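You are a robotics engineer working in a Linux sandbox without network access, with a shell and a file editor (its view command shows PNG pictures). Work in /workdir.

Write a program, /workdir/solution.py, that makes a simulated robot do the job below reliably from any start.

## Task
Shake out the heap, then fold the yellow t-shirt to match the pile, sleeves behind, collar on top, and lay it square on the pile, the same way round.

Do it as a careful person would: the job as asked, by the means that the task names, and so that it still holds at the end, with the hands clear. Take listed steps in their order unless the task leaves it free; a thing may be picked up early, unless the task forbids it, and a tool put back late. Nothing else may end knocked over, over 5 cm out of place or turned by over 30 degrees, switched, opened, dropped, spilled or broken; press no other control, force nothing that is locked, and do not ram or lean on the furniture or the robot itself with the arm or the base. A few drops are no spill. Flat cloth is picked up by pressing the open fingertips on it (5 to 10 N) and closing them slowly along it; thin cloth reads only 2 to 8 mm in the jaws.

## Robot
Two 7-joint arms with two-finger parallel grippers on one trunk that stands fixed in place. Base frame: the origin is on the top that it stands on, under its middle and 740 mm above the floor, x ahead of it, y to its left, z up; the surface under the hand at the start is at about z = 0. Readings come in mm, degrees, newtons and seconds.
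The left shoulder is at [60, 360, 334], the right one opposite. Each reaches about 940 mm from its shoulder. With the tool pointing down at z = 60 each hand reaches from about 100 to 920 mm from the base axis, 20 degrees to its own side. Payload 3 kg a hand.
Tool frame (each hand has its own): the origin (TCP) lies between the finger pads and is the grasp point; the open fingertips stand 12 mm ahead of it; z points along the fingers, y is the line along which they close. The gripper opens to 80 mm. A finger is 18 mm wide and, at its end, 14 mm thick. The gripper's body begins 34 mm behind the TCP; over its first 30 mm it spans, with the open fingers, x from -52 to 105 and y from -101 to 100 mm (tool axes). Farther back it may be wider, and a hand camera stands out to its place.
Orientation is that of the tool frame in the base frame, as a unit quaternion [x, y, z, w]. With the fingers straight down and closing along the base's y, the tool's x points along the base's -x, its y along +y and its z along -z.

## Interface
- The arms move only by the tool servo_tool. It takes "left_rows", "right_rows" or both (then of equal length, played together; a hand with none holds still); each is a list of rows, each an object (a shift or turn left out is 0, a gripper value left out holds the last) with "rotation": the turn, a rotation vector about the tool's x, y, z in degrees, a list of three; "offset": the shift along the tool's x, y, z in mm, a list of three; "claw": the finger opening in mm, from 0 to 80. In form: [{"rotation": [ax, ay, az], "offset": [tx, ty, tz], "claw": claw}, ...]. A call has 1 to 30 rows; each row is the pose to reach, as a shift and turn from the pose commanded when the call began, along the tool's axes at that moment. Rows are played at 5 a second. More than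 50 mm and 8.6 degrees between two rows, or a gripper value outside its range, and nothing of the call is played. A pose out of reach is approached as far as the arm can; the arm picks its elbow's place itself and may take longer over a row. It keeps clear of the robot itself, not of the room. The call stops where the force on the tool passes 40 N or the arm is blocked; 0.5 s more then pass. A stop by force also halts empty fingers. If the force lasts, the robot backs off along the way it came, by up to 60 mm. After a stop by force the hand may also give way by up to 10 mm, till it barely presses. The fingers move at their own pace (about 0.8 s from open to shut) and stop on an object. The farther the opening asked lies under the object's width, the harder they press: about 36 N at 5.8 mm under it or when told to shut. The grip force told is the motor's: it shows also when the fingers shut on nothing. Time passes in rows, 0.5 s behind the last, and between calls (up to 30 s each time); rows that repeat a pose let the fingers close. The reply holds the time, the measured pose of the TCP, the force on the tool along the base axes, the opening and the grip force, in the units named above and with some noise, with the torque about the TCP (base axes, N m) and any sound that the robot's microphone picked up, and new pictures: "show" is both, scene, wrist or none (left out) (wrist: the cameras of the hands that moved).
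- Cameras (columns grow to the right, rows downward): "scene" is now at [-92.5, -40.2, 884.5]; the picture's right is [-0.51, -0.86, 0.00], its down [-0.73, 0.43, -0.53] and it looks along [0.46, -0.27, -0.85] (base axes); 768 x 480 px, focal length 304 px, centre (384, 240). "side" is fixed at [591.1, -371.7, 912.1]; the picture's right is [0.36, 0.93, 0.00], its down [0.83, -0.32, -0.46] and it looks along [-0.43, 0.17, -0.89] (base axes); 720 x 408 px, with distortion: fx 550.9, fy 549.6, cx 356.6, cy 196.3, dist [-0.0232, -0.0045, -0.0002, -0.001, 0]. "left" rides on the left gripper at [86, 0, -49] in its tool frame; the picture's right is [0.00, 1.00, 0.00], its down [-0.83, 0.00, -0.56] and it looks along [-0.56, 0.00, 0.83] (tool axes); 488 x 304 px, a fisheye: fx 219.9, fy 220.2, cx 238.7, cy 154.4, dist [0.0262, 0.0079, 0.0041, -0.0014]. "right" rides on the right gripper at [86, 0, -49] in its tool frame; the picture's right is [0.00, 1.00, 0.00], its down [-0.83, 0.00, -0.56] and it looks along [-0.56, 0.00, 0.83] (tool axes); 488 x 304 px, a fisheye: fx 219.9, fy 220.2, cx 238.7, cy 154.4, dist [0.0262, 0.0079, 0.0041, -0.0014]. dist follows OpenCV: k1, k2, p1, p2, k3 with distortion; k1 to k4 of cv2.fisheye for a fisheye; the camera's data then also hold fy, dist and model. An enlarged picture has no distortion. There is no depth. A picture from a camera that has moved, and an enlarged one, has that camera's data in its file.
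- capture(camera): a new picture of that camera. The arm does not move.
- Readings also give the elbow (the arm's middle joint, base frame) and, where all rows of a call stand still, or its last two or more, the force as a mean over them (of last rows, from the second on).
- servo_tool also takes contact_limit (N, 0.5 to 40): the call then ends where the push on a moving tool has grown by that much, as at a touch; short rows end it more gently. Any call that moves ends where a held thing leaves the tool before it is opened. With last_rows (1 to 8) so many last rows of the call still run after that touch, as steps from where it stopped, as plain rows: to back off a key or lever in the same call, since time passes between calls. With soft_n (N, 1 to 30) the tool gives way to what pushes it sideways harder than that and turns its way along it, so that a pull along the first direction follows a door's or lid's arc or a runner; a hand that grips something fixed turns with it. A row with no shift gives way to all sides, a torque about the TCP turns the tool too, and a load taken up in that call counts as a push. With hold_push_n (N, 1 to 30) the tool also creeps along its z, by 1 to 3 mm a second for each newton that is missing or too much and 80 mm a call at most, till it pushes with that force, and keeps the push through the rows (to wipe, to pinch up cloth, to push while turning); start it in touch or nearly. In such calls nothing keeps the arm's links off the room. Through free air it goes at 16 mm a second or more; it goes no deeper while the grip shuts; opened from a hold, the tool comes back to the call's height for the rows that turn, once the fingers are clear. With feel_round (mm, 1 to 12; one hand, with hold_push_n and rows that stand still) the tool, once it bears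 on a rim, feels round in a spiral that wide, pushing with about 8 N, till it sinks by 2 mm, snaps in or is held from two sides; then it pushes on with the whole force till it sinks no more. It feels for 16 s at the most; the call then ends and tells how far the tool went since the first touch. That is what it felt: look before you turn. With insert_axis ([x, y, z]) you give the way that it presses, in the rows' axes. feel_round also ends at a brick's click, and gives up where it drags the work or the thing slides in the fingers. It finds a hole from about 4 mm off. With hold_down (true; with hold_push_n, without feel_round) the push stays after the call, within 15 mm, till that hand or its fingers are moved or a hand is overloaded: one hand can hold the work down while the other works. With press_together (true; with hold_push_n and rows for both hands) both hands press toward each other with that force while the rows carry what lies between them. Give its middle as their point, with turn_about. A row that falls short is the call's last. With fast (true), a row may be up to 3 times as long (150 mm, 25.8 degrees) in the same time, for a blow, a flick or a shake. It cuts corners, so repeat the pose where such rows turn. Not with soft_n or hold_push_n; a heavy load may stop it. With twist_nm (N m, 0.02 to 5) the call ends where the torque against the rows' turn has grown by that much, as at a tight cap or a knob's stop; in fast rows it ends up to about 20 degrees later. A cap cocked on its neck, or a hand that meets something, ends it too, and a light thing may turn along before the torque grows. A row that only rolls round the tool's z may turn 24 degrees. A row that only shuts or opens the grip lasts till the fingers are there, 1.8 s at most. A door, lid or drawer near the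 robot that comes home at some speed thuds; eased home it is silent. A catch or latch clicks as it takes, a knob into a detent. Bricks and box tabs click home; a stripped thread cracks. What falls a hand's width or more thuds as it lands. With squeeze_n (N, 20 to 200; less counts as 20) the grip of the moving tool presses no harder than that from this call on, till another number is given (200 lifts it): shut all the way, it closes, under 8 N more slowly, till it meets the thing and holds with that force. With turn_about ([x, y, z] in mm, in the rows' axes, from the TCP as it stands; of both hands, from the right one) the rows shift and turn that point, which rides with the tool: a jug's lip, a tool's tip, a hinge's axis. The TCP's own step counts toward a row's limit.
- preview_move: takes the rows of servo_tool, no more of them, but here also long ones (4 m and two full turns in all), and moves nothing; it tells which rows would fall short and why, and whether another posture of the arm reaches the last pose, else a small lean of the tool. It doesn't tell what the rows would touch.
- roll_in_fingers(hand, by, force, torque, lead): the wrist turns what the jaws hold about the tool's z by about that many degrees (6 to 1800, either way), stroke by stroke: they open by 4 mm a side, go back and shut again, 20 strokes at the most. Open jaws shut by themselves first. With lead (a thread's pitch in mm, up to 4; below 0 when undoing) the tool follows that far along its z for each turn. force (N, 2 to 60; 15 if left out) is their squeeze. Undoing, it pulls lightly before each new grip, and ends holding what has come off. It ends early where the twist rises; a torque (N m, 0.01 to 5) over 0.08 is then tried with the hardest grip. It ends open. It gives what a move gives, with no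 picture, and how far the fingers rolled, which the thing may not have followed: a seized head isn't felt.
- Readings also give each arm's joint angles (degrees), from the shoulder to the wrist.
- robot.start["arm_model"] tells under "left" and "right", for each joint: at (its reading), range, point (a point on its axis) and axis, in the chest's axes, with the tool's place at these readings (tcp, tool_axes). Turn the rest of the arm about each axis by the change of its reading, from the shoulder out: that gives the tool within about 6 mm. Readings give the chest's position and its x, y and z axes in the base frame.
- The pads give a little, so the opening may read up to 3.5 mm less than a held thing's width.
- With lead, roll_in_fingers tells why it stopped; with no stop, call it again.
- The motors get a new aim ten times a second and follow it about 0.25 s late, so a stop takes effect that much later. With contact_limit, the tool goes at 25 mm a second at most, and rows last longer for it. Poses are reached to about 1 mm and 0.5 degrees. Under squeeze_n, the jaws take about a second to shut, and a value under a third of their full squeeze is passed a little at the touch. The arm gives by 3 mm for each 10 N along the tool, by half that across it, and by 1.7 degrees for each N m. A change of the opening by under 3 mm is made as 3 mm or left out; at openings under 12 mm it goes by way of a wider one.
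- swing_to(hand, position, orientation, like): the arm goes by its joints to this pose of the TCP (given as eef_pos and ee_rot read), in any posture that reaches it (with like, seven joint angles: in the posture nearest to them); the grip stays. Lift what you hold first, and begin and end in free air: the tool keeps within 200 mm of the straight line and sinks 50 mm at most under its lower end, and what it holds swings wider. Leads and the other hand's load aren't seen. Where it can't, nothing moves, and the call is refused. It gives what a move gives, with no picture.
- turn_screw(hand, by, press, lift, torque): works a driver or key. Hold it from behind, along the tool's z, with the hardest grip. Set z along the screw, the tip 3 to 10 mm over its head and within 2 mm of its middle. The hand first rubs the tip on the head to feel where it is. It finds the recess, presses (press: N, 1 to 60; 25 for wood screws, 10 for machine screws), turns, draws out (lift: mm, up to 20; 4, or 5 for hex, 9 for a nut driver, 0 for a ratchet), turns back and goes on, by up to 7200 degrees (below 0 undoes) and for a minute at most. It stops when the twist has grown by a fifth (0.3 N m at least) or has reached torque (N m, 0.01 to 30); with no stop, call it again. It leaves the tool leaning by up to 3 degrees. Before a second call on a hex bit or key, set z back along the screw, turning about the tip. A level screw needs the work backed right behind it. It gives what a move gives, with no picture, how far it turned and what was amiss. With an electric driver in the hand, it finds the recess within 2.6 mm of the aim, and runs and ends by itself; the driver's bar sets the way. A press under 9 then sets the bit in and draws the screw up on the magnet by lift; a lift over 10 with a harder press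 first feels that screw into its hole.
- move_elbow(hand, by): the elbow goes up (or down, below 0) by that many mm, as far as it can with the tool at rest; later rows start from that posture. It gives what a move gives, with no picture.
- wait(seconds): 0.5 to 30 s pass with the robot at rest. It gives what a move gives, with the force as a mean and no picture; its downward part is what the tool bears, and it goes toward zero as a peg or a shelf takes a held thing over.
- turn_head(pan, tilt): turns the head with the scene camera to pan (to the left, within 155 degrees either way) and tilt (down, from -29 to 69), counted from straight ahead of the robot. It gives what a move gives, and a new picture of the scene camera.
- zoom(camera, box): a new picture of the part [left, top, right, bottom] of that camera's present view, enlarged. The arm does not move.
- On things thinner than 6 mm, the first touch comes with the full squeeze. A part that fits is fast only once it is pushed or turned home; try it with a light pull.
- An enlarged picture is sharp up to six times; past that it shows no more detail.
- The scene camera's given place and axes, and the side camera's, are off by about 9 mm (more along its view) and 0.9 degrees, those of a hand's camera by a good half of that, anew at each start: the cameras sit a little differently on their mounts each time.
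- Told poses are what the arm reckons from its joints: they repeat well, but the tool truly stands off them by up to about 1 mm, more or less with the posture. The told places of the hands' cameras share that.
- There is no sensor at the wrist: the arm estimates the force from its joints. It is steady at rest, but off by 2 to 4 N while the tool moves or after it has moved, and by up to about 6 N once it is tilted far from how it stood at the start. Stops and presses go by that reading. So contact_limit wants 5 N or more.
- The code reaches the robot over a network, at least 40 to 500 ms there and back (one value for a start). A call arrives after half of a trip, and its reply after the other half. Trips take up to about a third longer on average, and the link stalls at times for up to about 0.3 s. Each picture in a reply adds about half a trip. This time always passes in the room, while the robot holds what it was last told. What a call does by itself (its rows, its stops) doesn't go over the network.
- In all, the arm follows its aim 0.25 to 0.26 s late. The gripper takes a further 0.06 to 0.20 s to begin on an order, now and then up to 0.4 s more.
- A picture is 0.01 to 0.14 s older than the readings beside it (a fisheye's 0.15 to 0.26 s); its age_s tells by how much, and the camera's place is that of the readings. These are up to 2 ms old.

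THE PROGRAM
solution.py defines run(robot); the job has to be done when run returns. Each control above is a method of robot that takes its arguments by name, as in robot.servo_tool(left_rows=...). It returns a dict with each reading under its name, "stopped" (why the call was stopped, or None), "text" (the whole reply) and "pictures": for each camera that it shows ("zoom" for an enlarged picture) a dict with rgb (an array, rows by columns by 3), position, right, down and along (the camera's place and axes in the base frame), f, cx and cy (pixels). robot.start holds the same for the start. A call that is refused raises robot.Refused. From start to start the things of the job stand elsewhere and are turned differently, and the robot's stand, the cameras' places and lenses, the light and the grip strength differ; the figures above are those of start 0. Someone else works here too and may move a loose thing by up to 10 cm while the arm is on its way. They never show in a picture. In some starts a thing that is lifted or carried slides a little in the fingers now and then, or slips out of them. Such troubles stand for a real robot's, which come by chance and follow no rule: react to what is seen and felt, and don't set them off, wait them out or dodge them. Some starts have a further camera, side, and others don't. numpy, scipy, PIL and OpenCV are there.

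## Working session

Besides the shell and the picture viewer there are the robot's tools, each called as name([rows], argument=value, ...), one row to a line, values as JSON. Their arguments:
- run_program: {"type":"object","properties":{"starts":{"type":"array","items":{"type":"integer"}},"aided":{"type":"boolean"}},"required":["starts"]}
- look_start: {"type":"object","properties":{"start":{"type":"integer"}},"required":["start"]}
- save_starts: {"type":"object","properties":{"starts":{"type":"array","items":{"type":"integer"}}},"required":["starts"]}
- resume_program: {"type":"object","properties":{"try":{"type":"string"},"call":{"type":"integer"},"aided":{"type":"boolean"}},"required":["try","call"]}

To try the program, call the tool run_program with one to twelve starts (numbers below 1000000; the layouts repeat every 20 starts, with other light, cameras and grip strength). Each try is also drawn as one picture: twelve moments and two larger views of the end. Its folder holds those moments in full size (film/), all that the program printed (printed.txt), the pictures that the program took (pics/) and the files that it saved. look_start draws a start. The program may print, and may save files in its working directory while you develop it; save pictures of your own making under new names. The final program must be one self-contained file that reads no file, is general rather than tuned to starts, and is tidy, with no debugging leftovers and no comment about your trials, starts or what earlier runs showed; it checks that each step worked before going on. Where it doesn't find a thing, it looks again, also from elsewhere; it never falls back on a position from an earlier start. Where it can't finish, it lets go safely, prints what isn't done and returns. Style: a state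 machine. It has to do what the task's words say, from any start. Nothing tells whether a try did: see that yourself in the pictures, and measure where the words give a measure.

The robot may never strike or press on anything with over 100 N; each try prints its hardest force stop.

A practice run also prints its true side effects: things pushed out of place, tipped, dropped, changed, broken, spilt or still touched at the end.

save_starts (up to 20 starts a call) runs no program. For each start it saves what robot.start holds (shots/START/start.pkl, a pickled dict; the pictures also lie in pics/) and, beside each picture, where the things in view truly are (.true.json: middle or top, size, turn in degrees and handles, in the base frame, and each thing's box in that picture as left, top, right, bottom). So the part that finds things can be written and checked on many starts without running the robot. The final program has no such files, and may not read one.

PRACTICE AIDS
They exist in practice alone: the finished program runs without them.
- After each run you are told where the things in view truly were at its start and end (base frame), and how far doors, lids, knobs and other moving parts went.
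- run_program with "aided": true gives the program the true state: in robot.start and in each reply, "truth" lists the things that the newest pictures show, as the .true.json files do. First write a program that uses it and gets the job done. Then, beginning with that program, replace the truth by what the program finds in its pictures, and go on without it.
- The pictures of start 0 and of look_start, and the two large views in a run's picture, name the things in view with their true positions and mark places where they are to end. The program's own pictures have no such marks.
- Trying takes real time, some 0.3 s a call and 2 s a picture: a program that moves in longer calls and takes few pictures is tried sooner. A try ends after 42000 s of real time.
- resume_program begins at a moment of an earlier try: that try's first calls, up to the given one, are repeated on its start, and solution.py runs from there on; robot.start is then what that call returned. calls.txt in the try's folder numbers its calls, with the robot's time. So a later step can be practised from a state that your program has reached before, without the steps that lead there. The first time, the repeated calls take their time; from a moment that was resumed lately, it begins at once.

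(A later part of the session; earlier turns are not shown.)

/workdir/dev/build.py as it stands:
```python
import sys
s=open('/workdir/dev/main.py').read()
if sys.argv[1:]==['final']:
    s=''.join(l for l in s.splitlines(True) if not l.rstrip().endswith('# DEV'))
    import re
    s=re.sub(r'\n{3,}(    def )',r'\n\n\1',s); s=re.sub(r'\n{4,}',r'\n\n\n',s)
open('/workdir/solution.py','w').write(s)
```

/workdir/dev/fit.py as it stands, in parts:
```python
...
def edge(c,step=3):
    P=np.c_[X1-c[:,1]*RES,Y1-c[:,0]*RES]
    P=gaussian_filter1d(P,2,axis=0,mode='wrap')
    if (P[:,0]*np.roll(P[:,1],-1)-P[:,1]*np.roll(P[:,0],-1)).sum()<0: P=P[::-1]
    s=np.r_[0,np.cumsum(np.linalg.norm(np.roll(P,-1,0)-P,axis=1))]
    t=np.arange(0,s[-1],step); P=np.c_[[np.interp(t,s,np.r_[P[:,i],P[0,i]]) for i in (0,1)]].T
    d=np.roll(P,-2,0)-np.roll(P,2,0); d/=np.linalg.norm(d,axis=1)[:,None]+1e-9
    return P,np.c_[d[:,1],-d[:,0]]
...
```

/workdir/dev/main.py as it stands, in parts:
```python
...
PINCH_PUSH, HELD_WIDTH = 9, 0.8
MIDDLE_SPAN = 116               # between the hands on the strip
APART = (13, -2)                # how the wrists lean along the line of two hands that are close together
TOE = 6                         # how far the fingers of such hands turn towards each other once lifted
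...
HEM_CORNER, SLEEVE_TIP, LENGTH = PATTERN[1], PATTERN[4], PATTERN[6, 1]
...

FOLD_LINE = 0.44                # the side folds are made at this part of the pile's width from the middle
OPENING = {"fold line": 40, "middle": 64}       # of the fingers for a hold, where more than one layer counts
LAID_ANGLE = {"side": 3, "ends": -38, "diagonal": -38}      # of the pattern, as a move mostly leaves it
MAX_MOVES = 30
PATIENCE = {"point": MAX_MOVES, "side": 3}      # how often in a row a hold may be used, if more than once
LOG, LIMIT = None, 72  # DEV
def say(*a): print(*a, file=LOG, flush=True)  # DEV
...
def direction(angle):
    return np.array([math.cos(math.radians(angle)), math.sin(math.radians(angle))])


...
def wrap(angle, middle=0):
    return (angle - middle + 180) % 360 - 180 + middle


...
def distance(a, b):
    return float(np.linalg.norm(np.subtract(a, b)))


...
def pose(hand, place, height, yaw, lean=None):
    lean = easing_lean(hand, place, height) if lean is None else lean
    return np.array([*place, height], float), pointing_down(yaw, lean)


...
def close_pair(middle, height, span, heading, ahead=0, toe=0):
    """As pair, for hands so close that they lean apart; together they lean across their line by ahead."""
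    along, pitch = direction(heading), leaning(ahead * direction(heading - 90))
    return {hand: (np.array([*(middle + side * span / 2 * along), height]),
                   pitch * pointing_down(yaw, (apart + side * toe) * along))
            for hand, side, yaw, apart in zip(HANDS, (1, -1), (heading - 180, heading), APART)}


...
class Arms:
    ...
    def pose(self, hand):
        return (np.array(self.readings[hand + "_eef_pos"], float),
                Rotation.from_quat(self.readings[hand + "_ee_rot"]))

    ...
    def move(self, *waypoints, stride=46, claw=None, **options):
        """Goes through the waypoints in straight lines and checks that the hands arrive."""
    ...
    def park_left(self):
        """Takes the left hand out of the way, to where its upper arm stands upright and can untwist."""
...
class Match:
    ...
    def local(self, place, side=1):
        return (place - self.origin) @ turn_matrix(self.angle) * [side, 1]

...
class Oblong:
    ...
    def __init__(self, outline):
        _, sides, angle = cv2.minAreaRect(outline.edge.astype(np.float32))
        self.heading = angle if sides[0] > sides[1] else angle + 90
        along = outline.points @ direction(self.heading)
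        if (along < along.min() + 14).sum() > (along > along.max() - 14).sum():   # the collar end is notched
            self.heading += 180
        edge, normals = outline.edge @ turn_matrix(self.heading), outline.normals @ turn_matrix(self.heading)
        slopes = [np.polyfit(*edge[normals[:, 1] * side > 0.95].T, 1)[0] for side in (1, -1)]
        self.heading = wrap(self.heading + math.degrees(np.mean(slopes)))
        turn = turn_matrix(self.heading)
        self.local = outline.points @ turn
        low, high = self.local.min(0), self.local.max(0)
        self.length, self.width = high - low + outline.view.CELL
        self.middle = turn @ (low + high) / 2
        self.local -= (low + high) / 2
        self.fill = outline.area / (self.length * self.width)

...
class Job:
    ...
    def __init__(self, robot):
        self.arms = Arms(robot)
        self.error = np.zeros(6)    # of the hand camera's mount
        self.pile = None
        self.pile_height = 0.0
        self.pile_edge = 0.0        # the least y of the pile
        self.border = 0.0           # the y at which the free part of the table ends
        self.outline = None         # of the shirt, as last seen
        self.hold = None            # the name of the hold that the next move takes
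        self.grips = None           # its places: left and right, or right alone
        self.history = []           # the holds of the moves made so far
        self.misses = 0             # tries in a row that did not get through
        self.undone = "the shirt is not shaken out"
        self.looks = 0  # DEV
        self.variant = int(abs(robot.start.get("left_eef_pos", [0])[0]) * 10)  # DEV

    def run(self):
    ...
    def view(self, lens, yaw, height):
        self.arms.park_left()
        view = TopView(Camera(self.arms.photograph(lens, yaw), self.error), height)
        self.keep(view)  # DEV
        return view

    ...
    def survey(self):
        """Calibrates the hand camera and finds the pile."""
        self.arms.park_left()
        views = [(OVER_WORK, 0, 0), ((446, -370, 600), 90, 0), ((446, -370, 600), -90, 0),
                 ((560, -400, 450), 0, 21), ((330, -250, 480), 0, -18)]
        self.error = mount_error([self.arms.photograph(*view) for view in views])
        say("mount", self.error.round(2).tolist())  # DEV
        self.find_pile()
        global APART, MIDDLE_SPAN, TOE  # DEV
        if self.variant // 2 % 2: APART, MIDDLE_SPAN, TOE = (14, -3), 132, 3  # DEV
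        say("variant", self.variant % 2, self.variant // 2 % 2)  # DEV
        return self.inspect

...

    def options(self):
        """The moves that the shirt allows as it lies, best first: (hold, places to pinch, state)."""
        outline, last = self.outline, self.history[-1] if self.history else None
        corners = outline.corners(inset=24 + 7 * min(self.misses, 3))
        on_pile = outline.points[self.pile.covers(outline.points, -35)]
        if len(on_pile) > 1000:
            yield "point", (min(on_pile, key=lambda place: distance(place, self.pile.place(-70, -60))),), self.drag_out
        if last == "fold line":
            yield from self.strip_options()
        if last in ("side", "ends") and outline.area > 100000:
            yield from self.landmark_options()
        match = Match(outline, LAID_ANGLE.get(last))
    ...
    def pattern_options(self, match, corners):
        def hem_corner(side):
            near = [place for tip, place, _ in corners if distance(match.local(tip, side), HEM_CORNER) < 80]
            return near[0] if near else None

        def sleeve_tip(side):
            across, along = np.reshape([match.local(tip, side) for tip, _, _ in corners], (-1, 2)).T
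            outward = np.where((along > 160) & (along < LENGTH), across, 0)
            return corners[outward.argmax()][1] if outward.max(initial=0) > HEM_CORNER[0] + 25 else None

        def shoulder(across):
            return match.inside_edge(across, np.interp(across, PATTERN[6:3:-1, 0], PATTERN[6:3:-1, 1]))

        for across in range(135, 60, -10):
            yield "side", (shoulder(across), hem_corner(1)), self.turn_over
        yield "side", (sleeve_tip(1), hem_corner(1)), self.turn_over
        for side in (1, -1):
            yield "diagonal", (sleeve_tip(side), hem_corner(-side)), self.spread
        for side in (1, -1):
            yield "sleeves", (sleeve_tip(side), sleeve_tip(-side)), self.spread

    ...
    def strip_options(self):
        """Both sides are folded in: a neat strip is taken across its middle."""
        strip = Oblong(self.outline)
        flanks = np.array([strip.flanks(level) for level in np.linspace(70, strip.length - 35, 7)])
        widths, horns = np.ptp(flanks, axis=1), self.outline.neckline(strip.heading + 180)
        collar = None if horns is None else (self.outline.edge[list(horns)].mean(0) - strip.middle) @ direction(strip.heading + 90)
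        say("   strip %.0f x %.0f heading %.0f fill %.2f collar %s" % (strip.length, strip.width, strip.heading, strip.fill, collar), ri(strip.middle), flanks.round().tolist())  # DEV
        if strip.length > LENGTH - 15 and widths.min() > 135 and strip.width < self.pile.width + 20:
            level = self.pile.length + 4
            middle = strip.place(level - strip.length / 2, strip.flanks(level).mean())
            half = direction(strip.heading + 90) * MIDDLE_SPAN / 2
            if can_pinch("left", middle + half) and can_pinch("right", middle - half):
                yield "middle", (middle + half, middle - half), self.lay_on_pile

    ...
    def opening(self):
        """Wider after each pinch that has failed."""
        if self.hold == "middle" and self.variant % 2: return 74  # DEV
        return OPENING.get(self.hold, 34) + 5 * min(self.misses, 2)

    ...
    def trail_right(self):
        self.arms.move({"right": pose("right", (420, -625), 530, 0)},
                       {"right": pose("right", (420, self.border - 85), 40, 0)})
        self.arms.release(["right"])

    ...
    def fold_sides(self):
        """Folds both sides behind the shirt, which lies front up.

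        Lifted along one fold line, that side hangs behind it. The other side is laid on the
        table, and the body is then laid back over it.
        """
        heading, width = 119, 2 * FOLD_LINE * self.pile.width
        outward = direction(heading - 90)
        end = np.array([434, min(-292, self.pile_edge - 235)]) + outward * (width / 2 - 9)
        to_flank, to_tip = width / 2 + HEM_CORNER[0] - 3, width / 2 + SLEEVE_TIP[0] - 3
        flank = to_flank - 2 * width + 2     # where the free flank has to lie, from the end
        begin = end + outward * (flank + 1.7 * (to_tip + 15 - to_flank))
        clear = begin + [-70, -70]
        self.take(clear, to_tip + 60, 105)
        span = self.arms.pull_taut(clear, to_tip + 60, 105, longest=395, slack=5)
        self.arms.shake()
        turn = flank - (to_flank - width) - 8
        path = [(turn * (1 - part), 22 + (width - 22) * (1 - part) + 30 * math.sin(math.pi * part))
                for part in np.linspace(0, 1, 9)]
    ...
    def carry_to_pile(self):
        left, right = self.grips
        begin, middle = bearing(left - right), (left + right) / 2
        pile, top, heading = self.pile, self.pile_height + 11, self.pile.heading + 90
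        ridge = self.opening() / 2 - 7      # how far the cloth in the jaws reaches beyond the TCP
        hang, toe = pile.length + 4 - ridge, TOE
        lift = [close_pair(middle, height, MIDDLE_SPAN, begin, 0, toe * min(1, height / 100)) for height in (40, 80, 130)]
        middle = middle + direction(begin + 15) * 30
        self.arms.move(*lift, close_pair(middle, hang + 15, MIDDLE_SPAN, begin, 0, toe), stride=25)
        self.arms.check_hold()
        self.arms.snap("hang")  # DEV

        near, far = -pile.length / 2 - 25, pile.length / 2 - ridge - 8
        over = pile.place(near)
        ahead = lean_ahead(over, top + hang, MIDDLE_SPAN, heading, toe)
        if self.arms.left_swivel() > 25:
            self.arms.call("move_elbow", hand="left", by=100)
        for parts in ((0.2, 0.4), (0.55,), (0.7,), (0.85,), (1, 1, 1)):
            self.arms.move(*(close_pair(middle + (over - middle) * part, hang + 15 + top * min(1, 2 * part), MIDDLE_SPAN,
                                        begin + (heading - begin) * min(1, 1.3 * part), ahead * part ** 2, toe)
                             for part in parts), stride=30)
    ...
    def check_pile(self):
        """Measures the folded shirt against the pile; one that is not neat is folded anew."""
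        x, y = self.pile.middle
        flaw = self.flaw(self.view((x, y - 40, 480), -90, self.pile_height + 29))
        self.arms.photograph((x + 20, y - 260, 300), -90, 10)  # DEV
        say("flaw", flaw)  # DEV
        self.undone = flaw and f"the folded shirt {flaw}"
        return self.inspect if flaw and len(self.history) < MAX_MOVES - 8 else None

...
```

View /tmp/a.png

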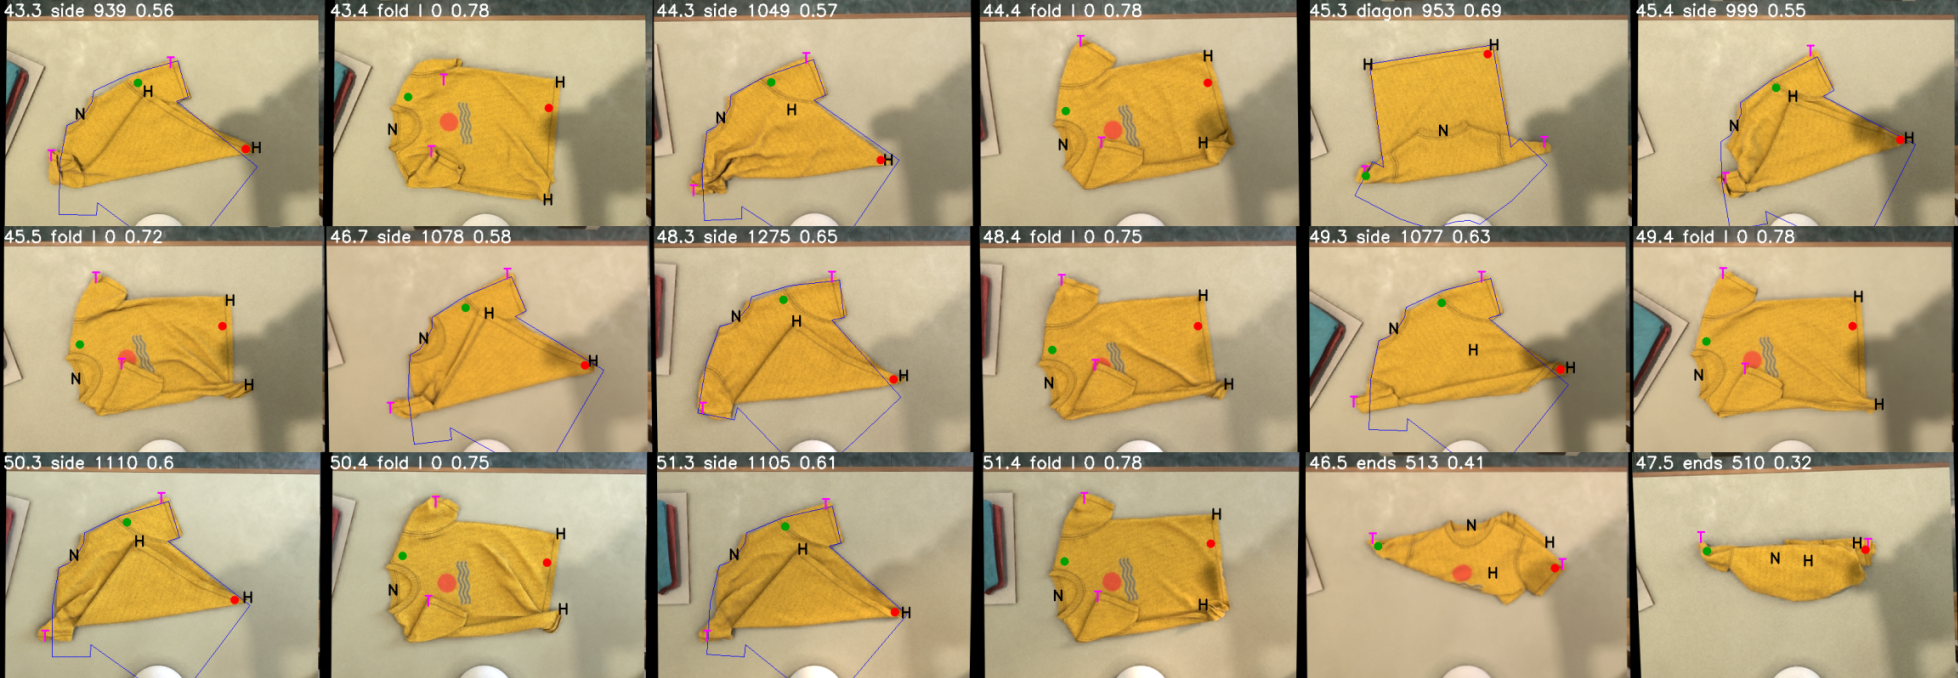

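```bash
cd /workdir; python3 - <<'E'
import re,glob,numpy as np
for n in range(40,52):
    L=open(f'runs/020_start{n}/log.txt').read().splitlines(); st='';best=[(-1e9,''),(1e9,''),(1e9,''),(1e9,'')]; 
    for l in L:
        if l.isupper() and not l.startswith(' '): st=l
        e=re.findall(r'el\[(-?\d+),(-?\d+),(-?\d+)\]',l)
        if len(e)==2:
            e=np.array(e,int)
            best[0]=max(best[0],(e[0,1],st)); best[1]=min(best[1],(e[0,0],st)); best[2]=min(best[2],(e[1,0],st)); best[3]=min(best[3],(e[1,1],st))
    print(n,'Ly',best[0],'Lx',best[1],'Rx',best[2],'Ry',best[3],'elbow calls',sum('move_elbow' in l for l in L),'noway',sum('no way' in l for l in L))
E
grep -A40 "^LAY_ON_PILE" runs/020_start49/log.txt | cut -c1-175 | sed -n 12,36p; grep -B3 -A12 TROUBLE runs/020_start47/log.txt | cut -c1-200
```

```text
40 Ly (np.int64(352), 'TURN_OVER') Lx (np.int64(118), 'SPREAD') Rx (np.int64(-37), 'TURN_OVER') Ry (np.int64(-501), 'SPREAD') elbow calls 0 noway 0
41 Ly (np.int64(352), 'TURN_OVER') Lx (np.int64(108), 'TURN_OVER') Rx (np.int64(-37), 'SURVEY') Ry (np.int64(-492), 'DRAG_OUT') elbow calls 0 noway 0
42 Ly (np.int64(352), 'SURVEY') Lx (np.int64(104), 'SPREAD') Rx (np.int64(-74), 'SURVEY') Ry (np.int64(-463), 'SPREAD') elbow calls 0 noway 0
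43 Ly (np.int64(354), 'LAY_ON_PILE') Lx (np.int64(38), 'LAY_ON_PILE') Rx (np.int64(-168), 'SURVEY') Ry (np.int64(-504), 'SPREAD') elbow calls 0 noway 0
44 Ly (np.int64(388), 'LAY_ON_PILE') Lx (np.int64(-4), 'LAY_ON_PILE') Rx (np.int64(-45), 'SURVEY') Ry (np.int64(-491), 'TURN_OVER') elbow calls 1 noway 0
45 Ly (np.int64(438), 'LAY_ON_PILE') Lx (np.int64(-48), 'LAY_ON_PILE') Rx (np.int64(-124), 'SURVEY') Ry (np.int64(-490), 'LAY_ON_PILE') elbow calls 0 noway 0
46 Ly (np.int64(352), 'SPREAD') Lx (np.int64(102), 'SPREAD') Rx (np.int64(-57), 'SURVEY') Ry (np.int64(-491), 'SPREAD') elbow calls 0 noway 0
47 Ly (np.int64(352), 'SPREAD') Lx (np.int64(127), 'SPREAD') Rx (np.int64(-28), 'SPREAD') Ry (np.int64(-481), 'SURVEY') elbow calls 0 noway 0
48 Ly (np.int64(374), 'LAY_ON_PILE') Lx (np.int64(14), 'LAY_ON_PILE') Rx (np.int64(-52), 'SURVEY') Ry (np.int64(-470), 'SPREAD') elbow calls 0 noway 0
49 Ly (np.int64(367), 'LAY_ON_PILE') Lx (np.int64(15), 'LAY_ON_PILE') Rx (np.int64(-131), 'SURVEY') Ry (np.int64(-465), 'SPREAD') elbow calls 0 noway 0
50 Ly (np.int64(373), 'LAY_ON_PILE') Lx (np.int64(24), 'LAY_ON_PILE') Rx (np.int64(-56), 'LAY_ON_PILE') Ry (np.int64(-476), 'DRAG_OUT') elbow calls 0 noway 0
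51 Ly (np.int64(384), 'LAY_ON_PILE') Lx (np.int64(1), 'LAY_ON_PILE') Rx (np.int64(-42), 'LAY_ON_PILE') Ry (np.int64(-515), 'TURN_OVER') elbow calls 0 noway 0
  servo_tool r3522 s228 l[496,-261,18] w7.8 f[-2,3,9] q[44,66,13] el[278,123,387] r[381,-320,17] w7.4 f[0,-2,8] q[0,18,8] el[237,-347,608] 
  servo_tool r3642 s231 l[517,-237,209] w7.4 f[-1,1,0] q[38,49,17] el[274,161,480] r[402,-300,212] w7.0 f[1,-1,0] q[-18,-30,32] el[-19,-289,643] 
  servo_tool r3798 s234 l[424,-67,255] w7.4 f[0,1,-1] q[26,10,19] el[167,277,631] r[331,-159,254] w7.0 f[1,0,0] q[1,-41,36] el[-100,-315,615] 
  servo_tool r3860 s236 l[386,-3,265] w7.4 f[0,1,1] q[24,-1,18] el[114,308,652] r[303,-106,265] w7.0 f[0,-2,0] q[7,-39,36] el[-92,-329,621] 
  servo_tool r3927 s237 l[349,60,265] w7.4 f[0,0,-1] q[23,-11,16] el[68,333,659] r[280,-51,266] w7.0 f[0,-1,0] q[10,-33,39] el[-66,-329,634] 
  servo_tool r3990 s238 l[314,121,266] w7.4 f[1,2,2] q[24,-18,10] el[33,356,660] r[251,6,265] w7.0 f[1,-2,0] q[13,-25,42] el[-29,-324,646] 
  servo_tool r4051 s240 l[284,180,265] w7.0 f[2,1,-2] q[21,-22,6] el[15,367,657] r[220,63,265] w7.0 f[1,-2,0] q[15,-17,45] el[9,-314,653] 
  servo_tool r4130 s242 l[309,166,234] w7.0 f[0,2,0] q[21,-14,7] el[60,349,660] r[245,50,234] w7.0 f[0,-1,1] q[13,-12,44] el[42,-305,656] 
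  servo_tool r4178 s243 l[353,141,224] w7.0 f[0,2,-1] q[21,-5,7] el[109,330,656] r[290,25,224] w7.0 f[-1,0,-1] q[10,-8,40] el[70,-304,656] 
  servo_tool r4237 s244 l[393,118,207] w7.0 f[1,3,1] q[21,4,8] el[153,313,643] r[329,3,206] w7.0 f[-1,-1,-2] q[7,-2,38] el[105,-304,653] 
  servo_tool r4304 s246 l[426,100,181] w7.0 f[0,2,0] q[21,13,8] el[195,296,624] r[362,-15,181] w7.0 f[-1,-2,0] q[5,3,36] el[141,-305,646] 
  servo_tool r4359 s247 l[451,87,150] w7.0 f[0,2,0] q[21,20,8] el[228,282,603] r[386,-29,150] w7.0 f[-2,-1,-1] q[4,10,34] el[179,-306,634] 
  servo_tool r4417 s248 l[465,78,115] w7.0 f[2,2,1] q[22,26,8] el[254,271,582] r[401,-36,115] w7.0 f[-1,-2,-2] q[1,17,34] el[217,-310,616] 
  servo_tool r4471 s249 l[469,76,83] w7.0 f[2,2,2] q[22,30,8] el[269,264,566] r[405,-40,83] w7.0 f[-1,-1,0] q[2,22,33] el[243,-308,600] 
  servo_tool r4684 s256 l[491,65,189] w30.3 f[1,2,0] q[21,23,9] el[241,279,593] r[426,-52,189] w30.0 f[-1,-1,0] q[-2,8,34] el[172,-318,638] 
CHECK_PILE
  swing_to  r4689 s259 l[591,299,300] w30.3 f[-1,1,0] q[10,0,-4] el[140,351,650] r[426,-52,189] w30.0 f[-1,-1,0] q[-2,8,34] el[172,-318,638] 
  swing_to  r4701 s264 l[591,299,300] w30.3 f[-1,1,0] q[10,0,-4] el[140,351,650] r[370,-28,391] w30.0 f[1,-2,0] q[47,-29,-6] el[9,-426,650] 
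  wait      r4704 s265 l[591,299,300] w30.3 f[-1,1,0] q[10,0,-4] el[140,351,650] r[370,-28,391] w30.0 f[1,-2,0] q[47,-29,-6] el[9,-426,650] 
look 6 [([[271, 77, 65], [302, 124, 59], [309, 21, 71], [347, 109, 59]], [270, 105, 63], 0.26, 98.0)]
final outermost [4, -10, -2, -4] usual [-4, -11, -14, -12] fill 0.88 collar [-117, 2]
  swing_to  r4711 s267 l[591,299,300] w30.3 f[-1,1,0] q[10,0,-4] el[140,351,650] r[390,-232,205] w30.0 f[2,-2,-1] q[44,-25,-39] el[42,-451,647] 
  wait      r4714 s269 l[591,299,300] w30.3 f[-1,1,0] q[10,0,-4] el[140,351,650] r[390,-232,205] w30.0 f[2,-2,-1] q[44,-25,-39] el[42,-451,647] 
flaw None
  servo_tool r1132 s96 l[426,-132,19] w7.6 f[2,-1,9] q[54,43,0] el[221,135,508] r[396,-429,17] w3.4 f[-1,0,9] q[3,19,-4] el[242,-356,605] 
  servo_tool r1234 s99 l[451,-196,436] w6.5 f[-1,-2,0] q[48,24,10] el[187,200,589] r[450,-493,437] w2.7 f[-1,1,-2] q[19,-32,-31] el[-28,-435,640] 
  servo_tool r1307 s102 l[450,-140,438] w0.0 f[0,-1,0] q[44,14,9] el[162,243,622] r[450,-550,438] w2.7 f[0,2,-1] q[19,-30,-37] el[-18,-439,641] stopped in row 6 (left hand): the held thing left the to
TROUBLE the cloth is not in the fingers
RECOVER
  servo_tool r1338 s104 l[450,-140,438] w44.5 f[-1,-1,0] q[44,14,9] el[162,243,621] r[450,-550,438] w2.7 f[0,2,-1] q[19,-30,-37] el[-18,-439,641] 
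  swing_to  r1382 s106 l[590,299,300] w44.5 f[1,0,0] q[15,0,-9] el[140,351,651] r[450,-550,438] w2.7 f[0,2,-1] q[19,-30,-37] el[-18,-439,641] 
  servo_tool r1527 s112 l[590,299,300] w44.5 f[1,0,-1] q[15,0,-9] el[140,351,651] r[420,-154,40] w2.7 f[0,-2,0] q[26,18,3] el[216,-280,609] 
  servo_tool r1559 s115 l[590,299,300] w44.5 f[1,0,-1] q[15,0,-9] el[140,351,651] r[420,-155,145] w44.8 f[0,-1,-2] q[24,-2,6] el[123,-323,652] 
INSPECT
  swing_to  r1570 s118 l[590,299,300] w44.5 f[1,0,0] q[15,0,-9] el[140,351,651] r[490,-370,561] w44.8 f[-1,2,-3] q[7,4,-8] el[165,-360,643] 
  wait      r1574 s119 l[590,299,300] w44.5 f[1,0,-1] q[15,0,-9] el[140,351,651] r[490,-370,560] w44.8 f[-1,1,-3] q[7,4,-8] el[165,-360,643] 
look 3 [([[364, -348, 13], [381, -209, 2], [431, -396, 1], [402, -597, 4]], [473, -464, 2], 0.41, 48.0)]
   match 433 angle -68 [129, -503] [[0.0, 0.0, 0.0, 0.6, 0.9, 0.6, 0.2], [0.0, 0.0, 0.0, 0.0, 0.0, 0.3, 0.5]] print 0.0 area 60651.0
   -> ends [[412, -176], [417, -572]]
SPREAD
```

```bash
cd /workdir; for s in 43 45 49; do head -12 runs/020_start$s/log.txt | grep -v wait | cut -c1-185; done; diff dev/main.py dev/main_020.py && echo same
```

```text
SURVEY
  swing_to  r8 s4 l[590,300,300] w80.1 f[-2,-1,0] q[8,-1,-1] el[138,351,651] r[303,-424,360] w80.1 f[0,0,0] q[-11,-60,-3] el[-168,-322,565] 
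  swing_to  r16 s7 l[590,300,300] w80.1 f[-3,-1,0] q[8,-1,-1] el[139,351,651] r[490,-370,560] w80.1 f[0,0,1] q[-2,4,1] el[165,-362,643] 
  swing_to  r26 s11 l[590,300,300] w80.1 f[-2,-1,0] q[8,-1,-1] el[139,351,651] r[446,-326,511] w80.1 f[0,-1,-1] q[-10,-29,24] el[-20,-312,647] 
  swing_to  r38 s16 l[590,300,300] w80.1 f[-3,-1,0] q[8,-1,-1] el[139,351,651] r[446,-414,511] w80.1 f[1,1,-1] q[6,-27,-23] el[-15,-400,649] 
  swing_to  r49 s20 l[590,300,300] w80.1 f[-3,-1,0] q[8,-1,-1] el[139,351,651] r[569,-400,351] w80.1 f[-1,1,1] q[4,32,-10] el[297,-358,559] 
  swing_to  r61 s24 l[590,300,300] w80.1 f[-3,-1,0] q[8,-1,-1] el[139,351,651] r[399,-250,409] w80.1 f[2,1,-1] q[24,-26,-7] el[3,-397,653] 
SURVEY
  swing_to  r8 s4 l[589,300,300] w80.0 f[1,0,-1] q[4,-1,2] el[138,351,651] r[340,-451,285] w80.0 f[0,0,0] q[6,-49,-24] el[-124,-413,599] 
  swing_to  r16 s7 l[590,300,300] w80.0 f[0,0,0] q[4,-1,2] el[138,351,651] r[490,-370,561] w80.0 f[-3,1,-1] q[6,4,-8] el[166,-360,643] 
  swing_to  r26 s11 l[589,300,300] w80.0 f[0,1,0] q[4,-1,2] el[138,351,651] r[446,-326,511] w80.0 f[0,-2,1] q[-10,-29,24] el[-20,-312,647] 
  swing_to  r40 s16 l[590,300,300] w80.0 f[1,1,0] q[4,-1,2] el[138,351,651] r[446,-414,512] w80.0 f[-2,2,-2] q[6,-27,-23] el[-13,-400,650] 
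  swing_to  r50 s20 l[590,300,300] w80.0 f[1,0,-1] q[4,-1,2] el[138,351,651] r[570,-400,351] w80.0 f[-1,3,-1] q[3,32,-8] el[298,-360,558] 
  swing_to  r58 s24 l[589,300,300] w80.0 f[0,0,-1] q[4,-1,2] el[138,351,651] r[399,-250,409] w80.0 f[-1,0,0] q[24,-26,-8] el[3,-398,653] 
SURVEY
  swing_to  r9 s4 l[590,300,300] w79.9 f[1,0,1] q[12,-1,-5] el[139,351,651] r[342,-391,308] w79.9 f[0,0,0] q[5,-51,-10] el[-131,-391,597] 
  swing_to  r17 s7 l[590,300,300] w79.9 f[2,0,1] q[12,-1,-5] el[139,351,651] r[490,-371,560] w79.9 f[-2,-1,-1] q[4,4,-5] el[165,-361,643] 
  swing_to  r28 s12 l[590,300,300] w79.9 f[2,0,1] q[12,-1,-5] el[139,351,651] r[446,-327,511] w79.9 f[0,-2,1] q[-10,-29,24] el[-20,-312,647] 
  swing_to  r43 s18 l[590,300,300] w79.9 f[2,0,1] q[12,-1,-5] el[139,351,651] r[446,-414,511] w79.9 f[-1,-3,-2] q[6,-27,-23] el[-13,-400,650] 
  swing_to  r54 s22 l[590,300,300] w79.9 f[2,0,1] q[12,-1,-5] el[139,351,651] r[568,-400,351] w79.9 f[1,-1,0] q[3,32,-8] el[297,-360,559] 
  swing_to  r64 s26 l[590,300,300] w79.9 f[2,0,1] q[12,-1,-5] el[139,351,651] r[399,-250,409] w79.9 f[-1,0,0] q[25,-27,-8] el[2,-399,653] 
same
```

```bash
cd /workdir; python3 - <<'E'
s=open('dev/main.py').read()
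def rep(a,b):
    global s
    assert s.count(a)==1,(s.count(a),a); s=s.replace(a,b)
rep("MIDDLE_SPAN = 116               # between the hands on the strip","MIDDLE_SPAN = 122               # between the hands on the strip")
rep('''FOLD_LINE = 0.44                # the side folds are made at this part of the pile's width from the middle
OPENING = {"fold line": 40, "middle": 64} ''','''FOLD_LINE = 0.46                # from the shirt's middle to the first side fold, as a part of the pile's width
STRIP_WIDTH = 0.96              # from the first side fold to the second, likewise
HALF_FOLD = 8                   # the length of cloth that the last fold takes up
OPENING = {"fold line": 40, "middle": 74} ''')
rep("MAX_MOVES = 30","MAX_MOVES = 40")
rep('''        self.variant = int(abs(robot.start.get("left_eef_pos", [0])[0]) * 10)  # DEV
''','')
rep('''        global APART, MIDDLE_SPAN, TOE  # DEV
        if self.variant // 2 % 2: APART, MIDDLE_SPAN, TOE = (14, -3), 132, 3  # DEV
        say("variant", self.variant % 2, self.variant // 2 % 2)  # DEV
''','')
rep('''        if self.hold == "middle" and self.variant % 2: return 74  # DEV
        return OPENING.get(self.hold, 34) + 5 * min(self.misses, 2)''','''        return min(OPENING.get(self.hold, 34) + 5 * min(self.misses, 2), 79)''')
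rep('''        slopes = [np.polyfit(*edge[normals[:, 1] * side > 0.95].T, 1)[0] for side in (1, -1)]
        self.heading = wrap(self.heading + math.degrees(np.mean(slopes)))''','''        flanks = [edge[normals[:, 1] * side > 0.95] for side in (1, -1)]
        slopes = [np.polyfit(*flank.T, 1)[0] if len(flank) > 10 else 0 for flank in flanks]
        self.heading = wrap(self.heading + math.degrees(np.mean(slopes)))''')
rep('''        def hem_corner(side):
            near = [place for tip, place, _ in corners if distance(match.local(tip, side), HEM_CORNER) < 80]
            return near[0] if near else None
''','''        def hem_corner(side):
            # the corner that the right hand has held in a spreading move may lie drawn back along the flank
            drawn_back = 170 if side == 1 and self.last_hold() in ("ends", "diagonal") else 80
            for tip, place, _ in corners:
                across, along = match.local(tip, side) - HEM_CORNER
                if abs(across) < 80 and -80 < along < drawn_back:
                    return place
            return None
''')
rep('''        yield "side", (sleeve_tip(1), hem_corner(1)), self.turn_over
''','''        if abs(wrap(match.angle)) < 45:
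            yield "side", (sleeve_tip(1), hem_corner(1)), self.turn_over
''')
rep('''    def options(self):
        """The moves that the shirt allows as it lies, best first: (hold, places to pinch, state)."""
        outline, last = self.outline, self.history[-1] if self.history else None
''','''    def last_hold(self):
        return self.history[-1] if self.history else None

    def options(self):
        """The moves that the shirt allows as it lies, best first: (hold, places to pinch, state)."""
        outline, last = self.outline, self.last_hold()
''')
rep('''        if strip.length > LENGTH - 15 and widths.min() > 135 and strip.width < self.pile.width + 20:
            level = self.pile.length + 4
''','''        if strip.length > LENGTH - 8 and widths.min() > self.pile.width - 35 and strip.width < self.pile.width + 25:
            level = self.pile.length + HALF_FOLD
''')
rep('''        heading, width = 119, 2 * FOLD_LINE * self.pile.width
        outward = direction(heading - 90)
        end = np.array([434, min(-292, self.pile_edge - 235)]) + outward * (width / 2 - 9)
        to_flank, to_tip = width / 2 + HEM_CORNER[0] - 3, width / 2 + SLEEVE_TIP[0] - 3
''','''        heading, width = 119, STRIP_WIDTH * self.pile.width
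        outward = direction(heading - 90)
        end = np.array([430, min(-292, self.pile_edge - 238)]) + outward * (width / 2 - 9)
        to_flank, to_tip = FOLD_LINE * self.pile.width + np.array([HEM_CORNER[0], SLEEVE_TIP[0]]) - 3
''')
rep('''        hang, toe = pile.length + 4 - ridge, TOE
        lift = [close_pair(middle, height, MIDDLE_SPAN, begin, 0, toe * min(1, height / 100)) for height in (40, 80, 130)]''','''        hang, toe = pile.length + HALF_FOLD - ridge, TOE
        lift = [close_pair(middle, height, MIDDLE_SPAN, begin, 0, toe * min(1, height / 100)) for height in (40, 80, 130)]''')
rep("near, far = -pile.length / 2 - 25, pile.length / 2 - ridge - 8","near, far = -pile.length / 2 - 25, pile.length / 2 - ridge - 3")
rep('''            arms.park_left()
            self.trail_right()
''','''            arms.park_left()
            arms.move({"right": pose("right", (420, arms.pose("right")[0][1]), 500, 0)})
            self.trail_right()
''')
rep("return self.inspect if flaw and len(self.history) < MAX_MOVES - 8 else None","return self.inspect if flaw and len(self.history) < MAX_MOVES - 15 else None")
open('dev/main.py','w').write(s)
E
sed -i 's/; job.variant=int(os.environ.get(.V.,0))//' dev/t_opt.py
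python3 dev/t_opt.py 020 40.3:ends 40.4:side 40.5:diagonal 41.5:ends 41.6:side 41.8:ends 42.3:ends 42.4:sleeves 42.6:ends 43.3:ends 44.3:ends 45.3:ends 45.4:diagonal 46.4:ends 46.6:ends 46.7:diagonal 47.4:ends 47.6:ends 48.3:ends 49.3:ends 50.3:ends 51.3:ends 43.4:side 50.4:side
```

```text
(no output)
```

View /tmp/a.png

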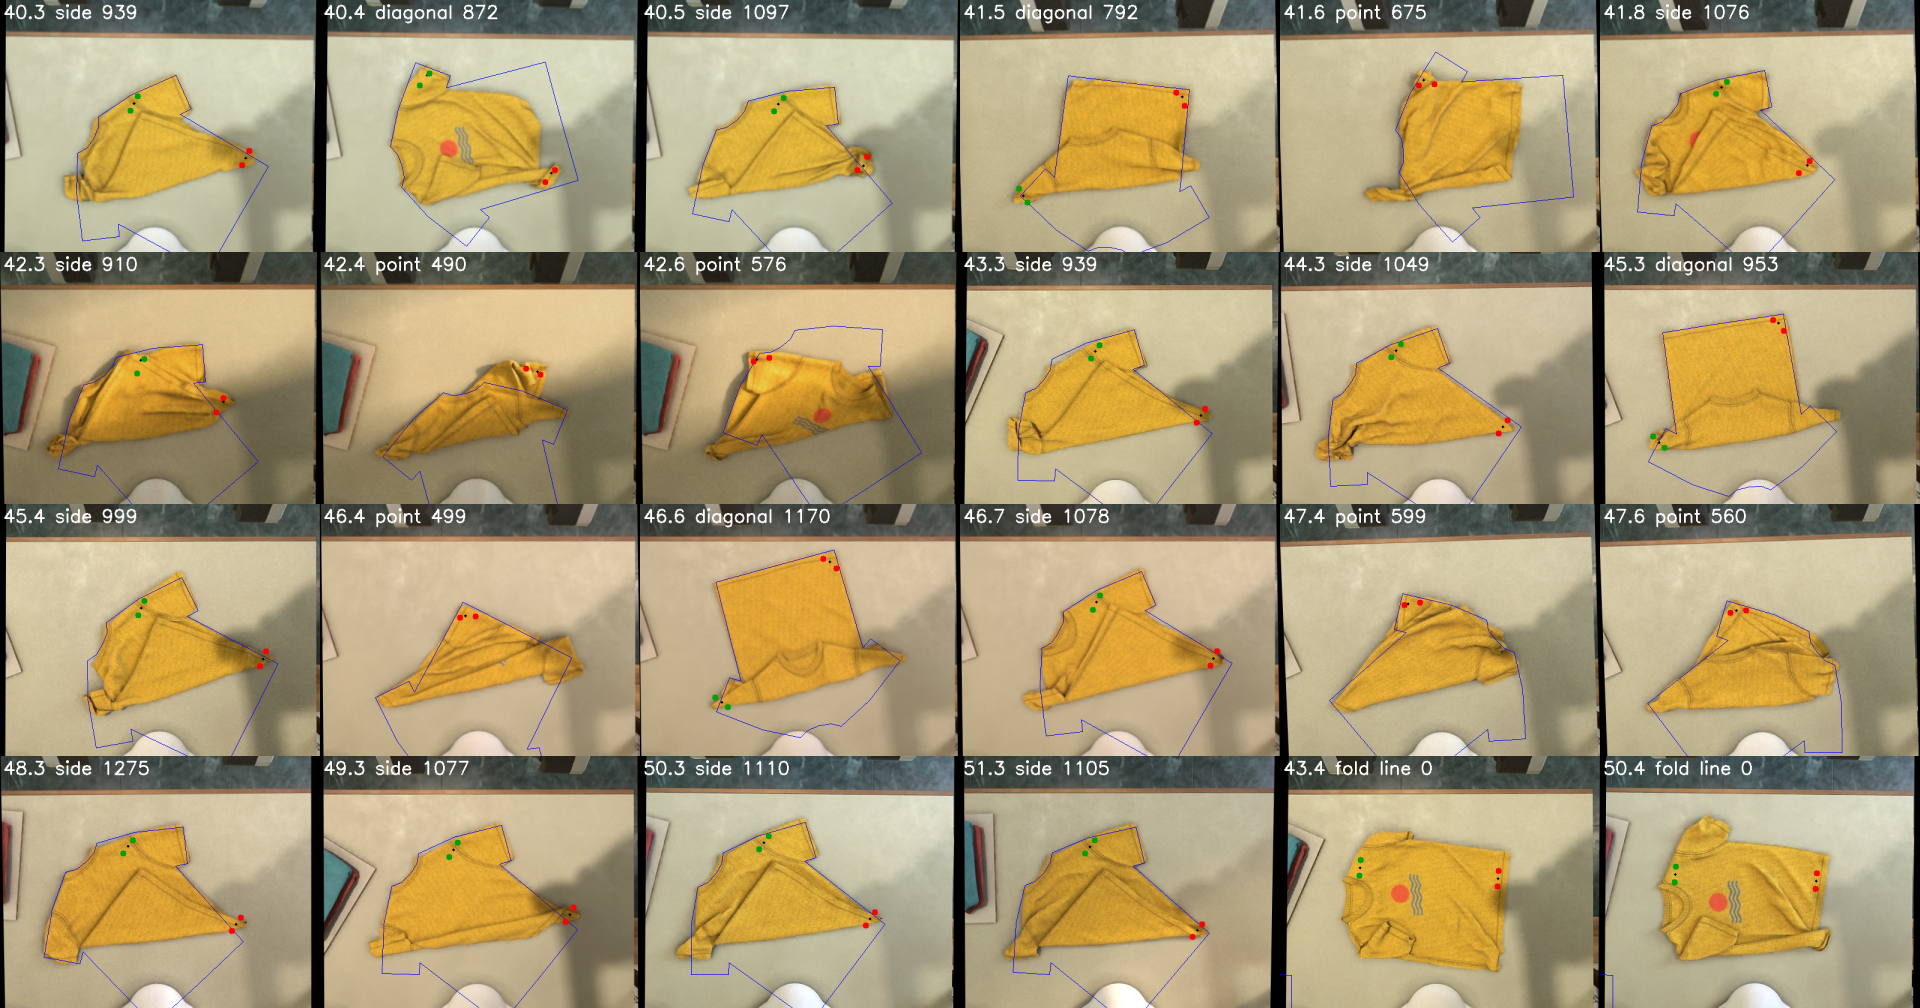

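```bash
cd /workdir; sed -i 's/^LOG, LIMIT = None, 72  # DEV/LOG, LIMIT = None, 115  # DEV/' dev/main.py; python3 dev/build.py; python3 -m py_compile solution.py; cp dev/main.py dev/main_021.py
```

```text
(no output)
```

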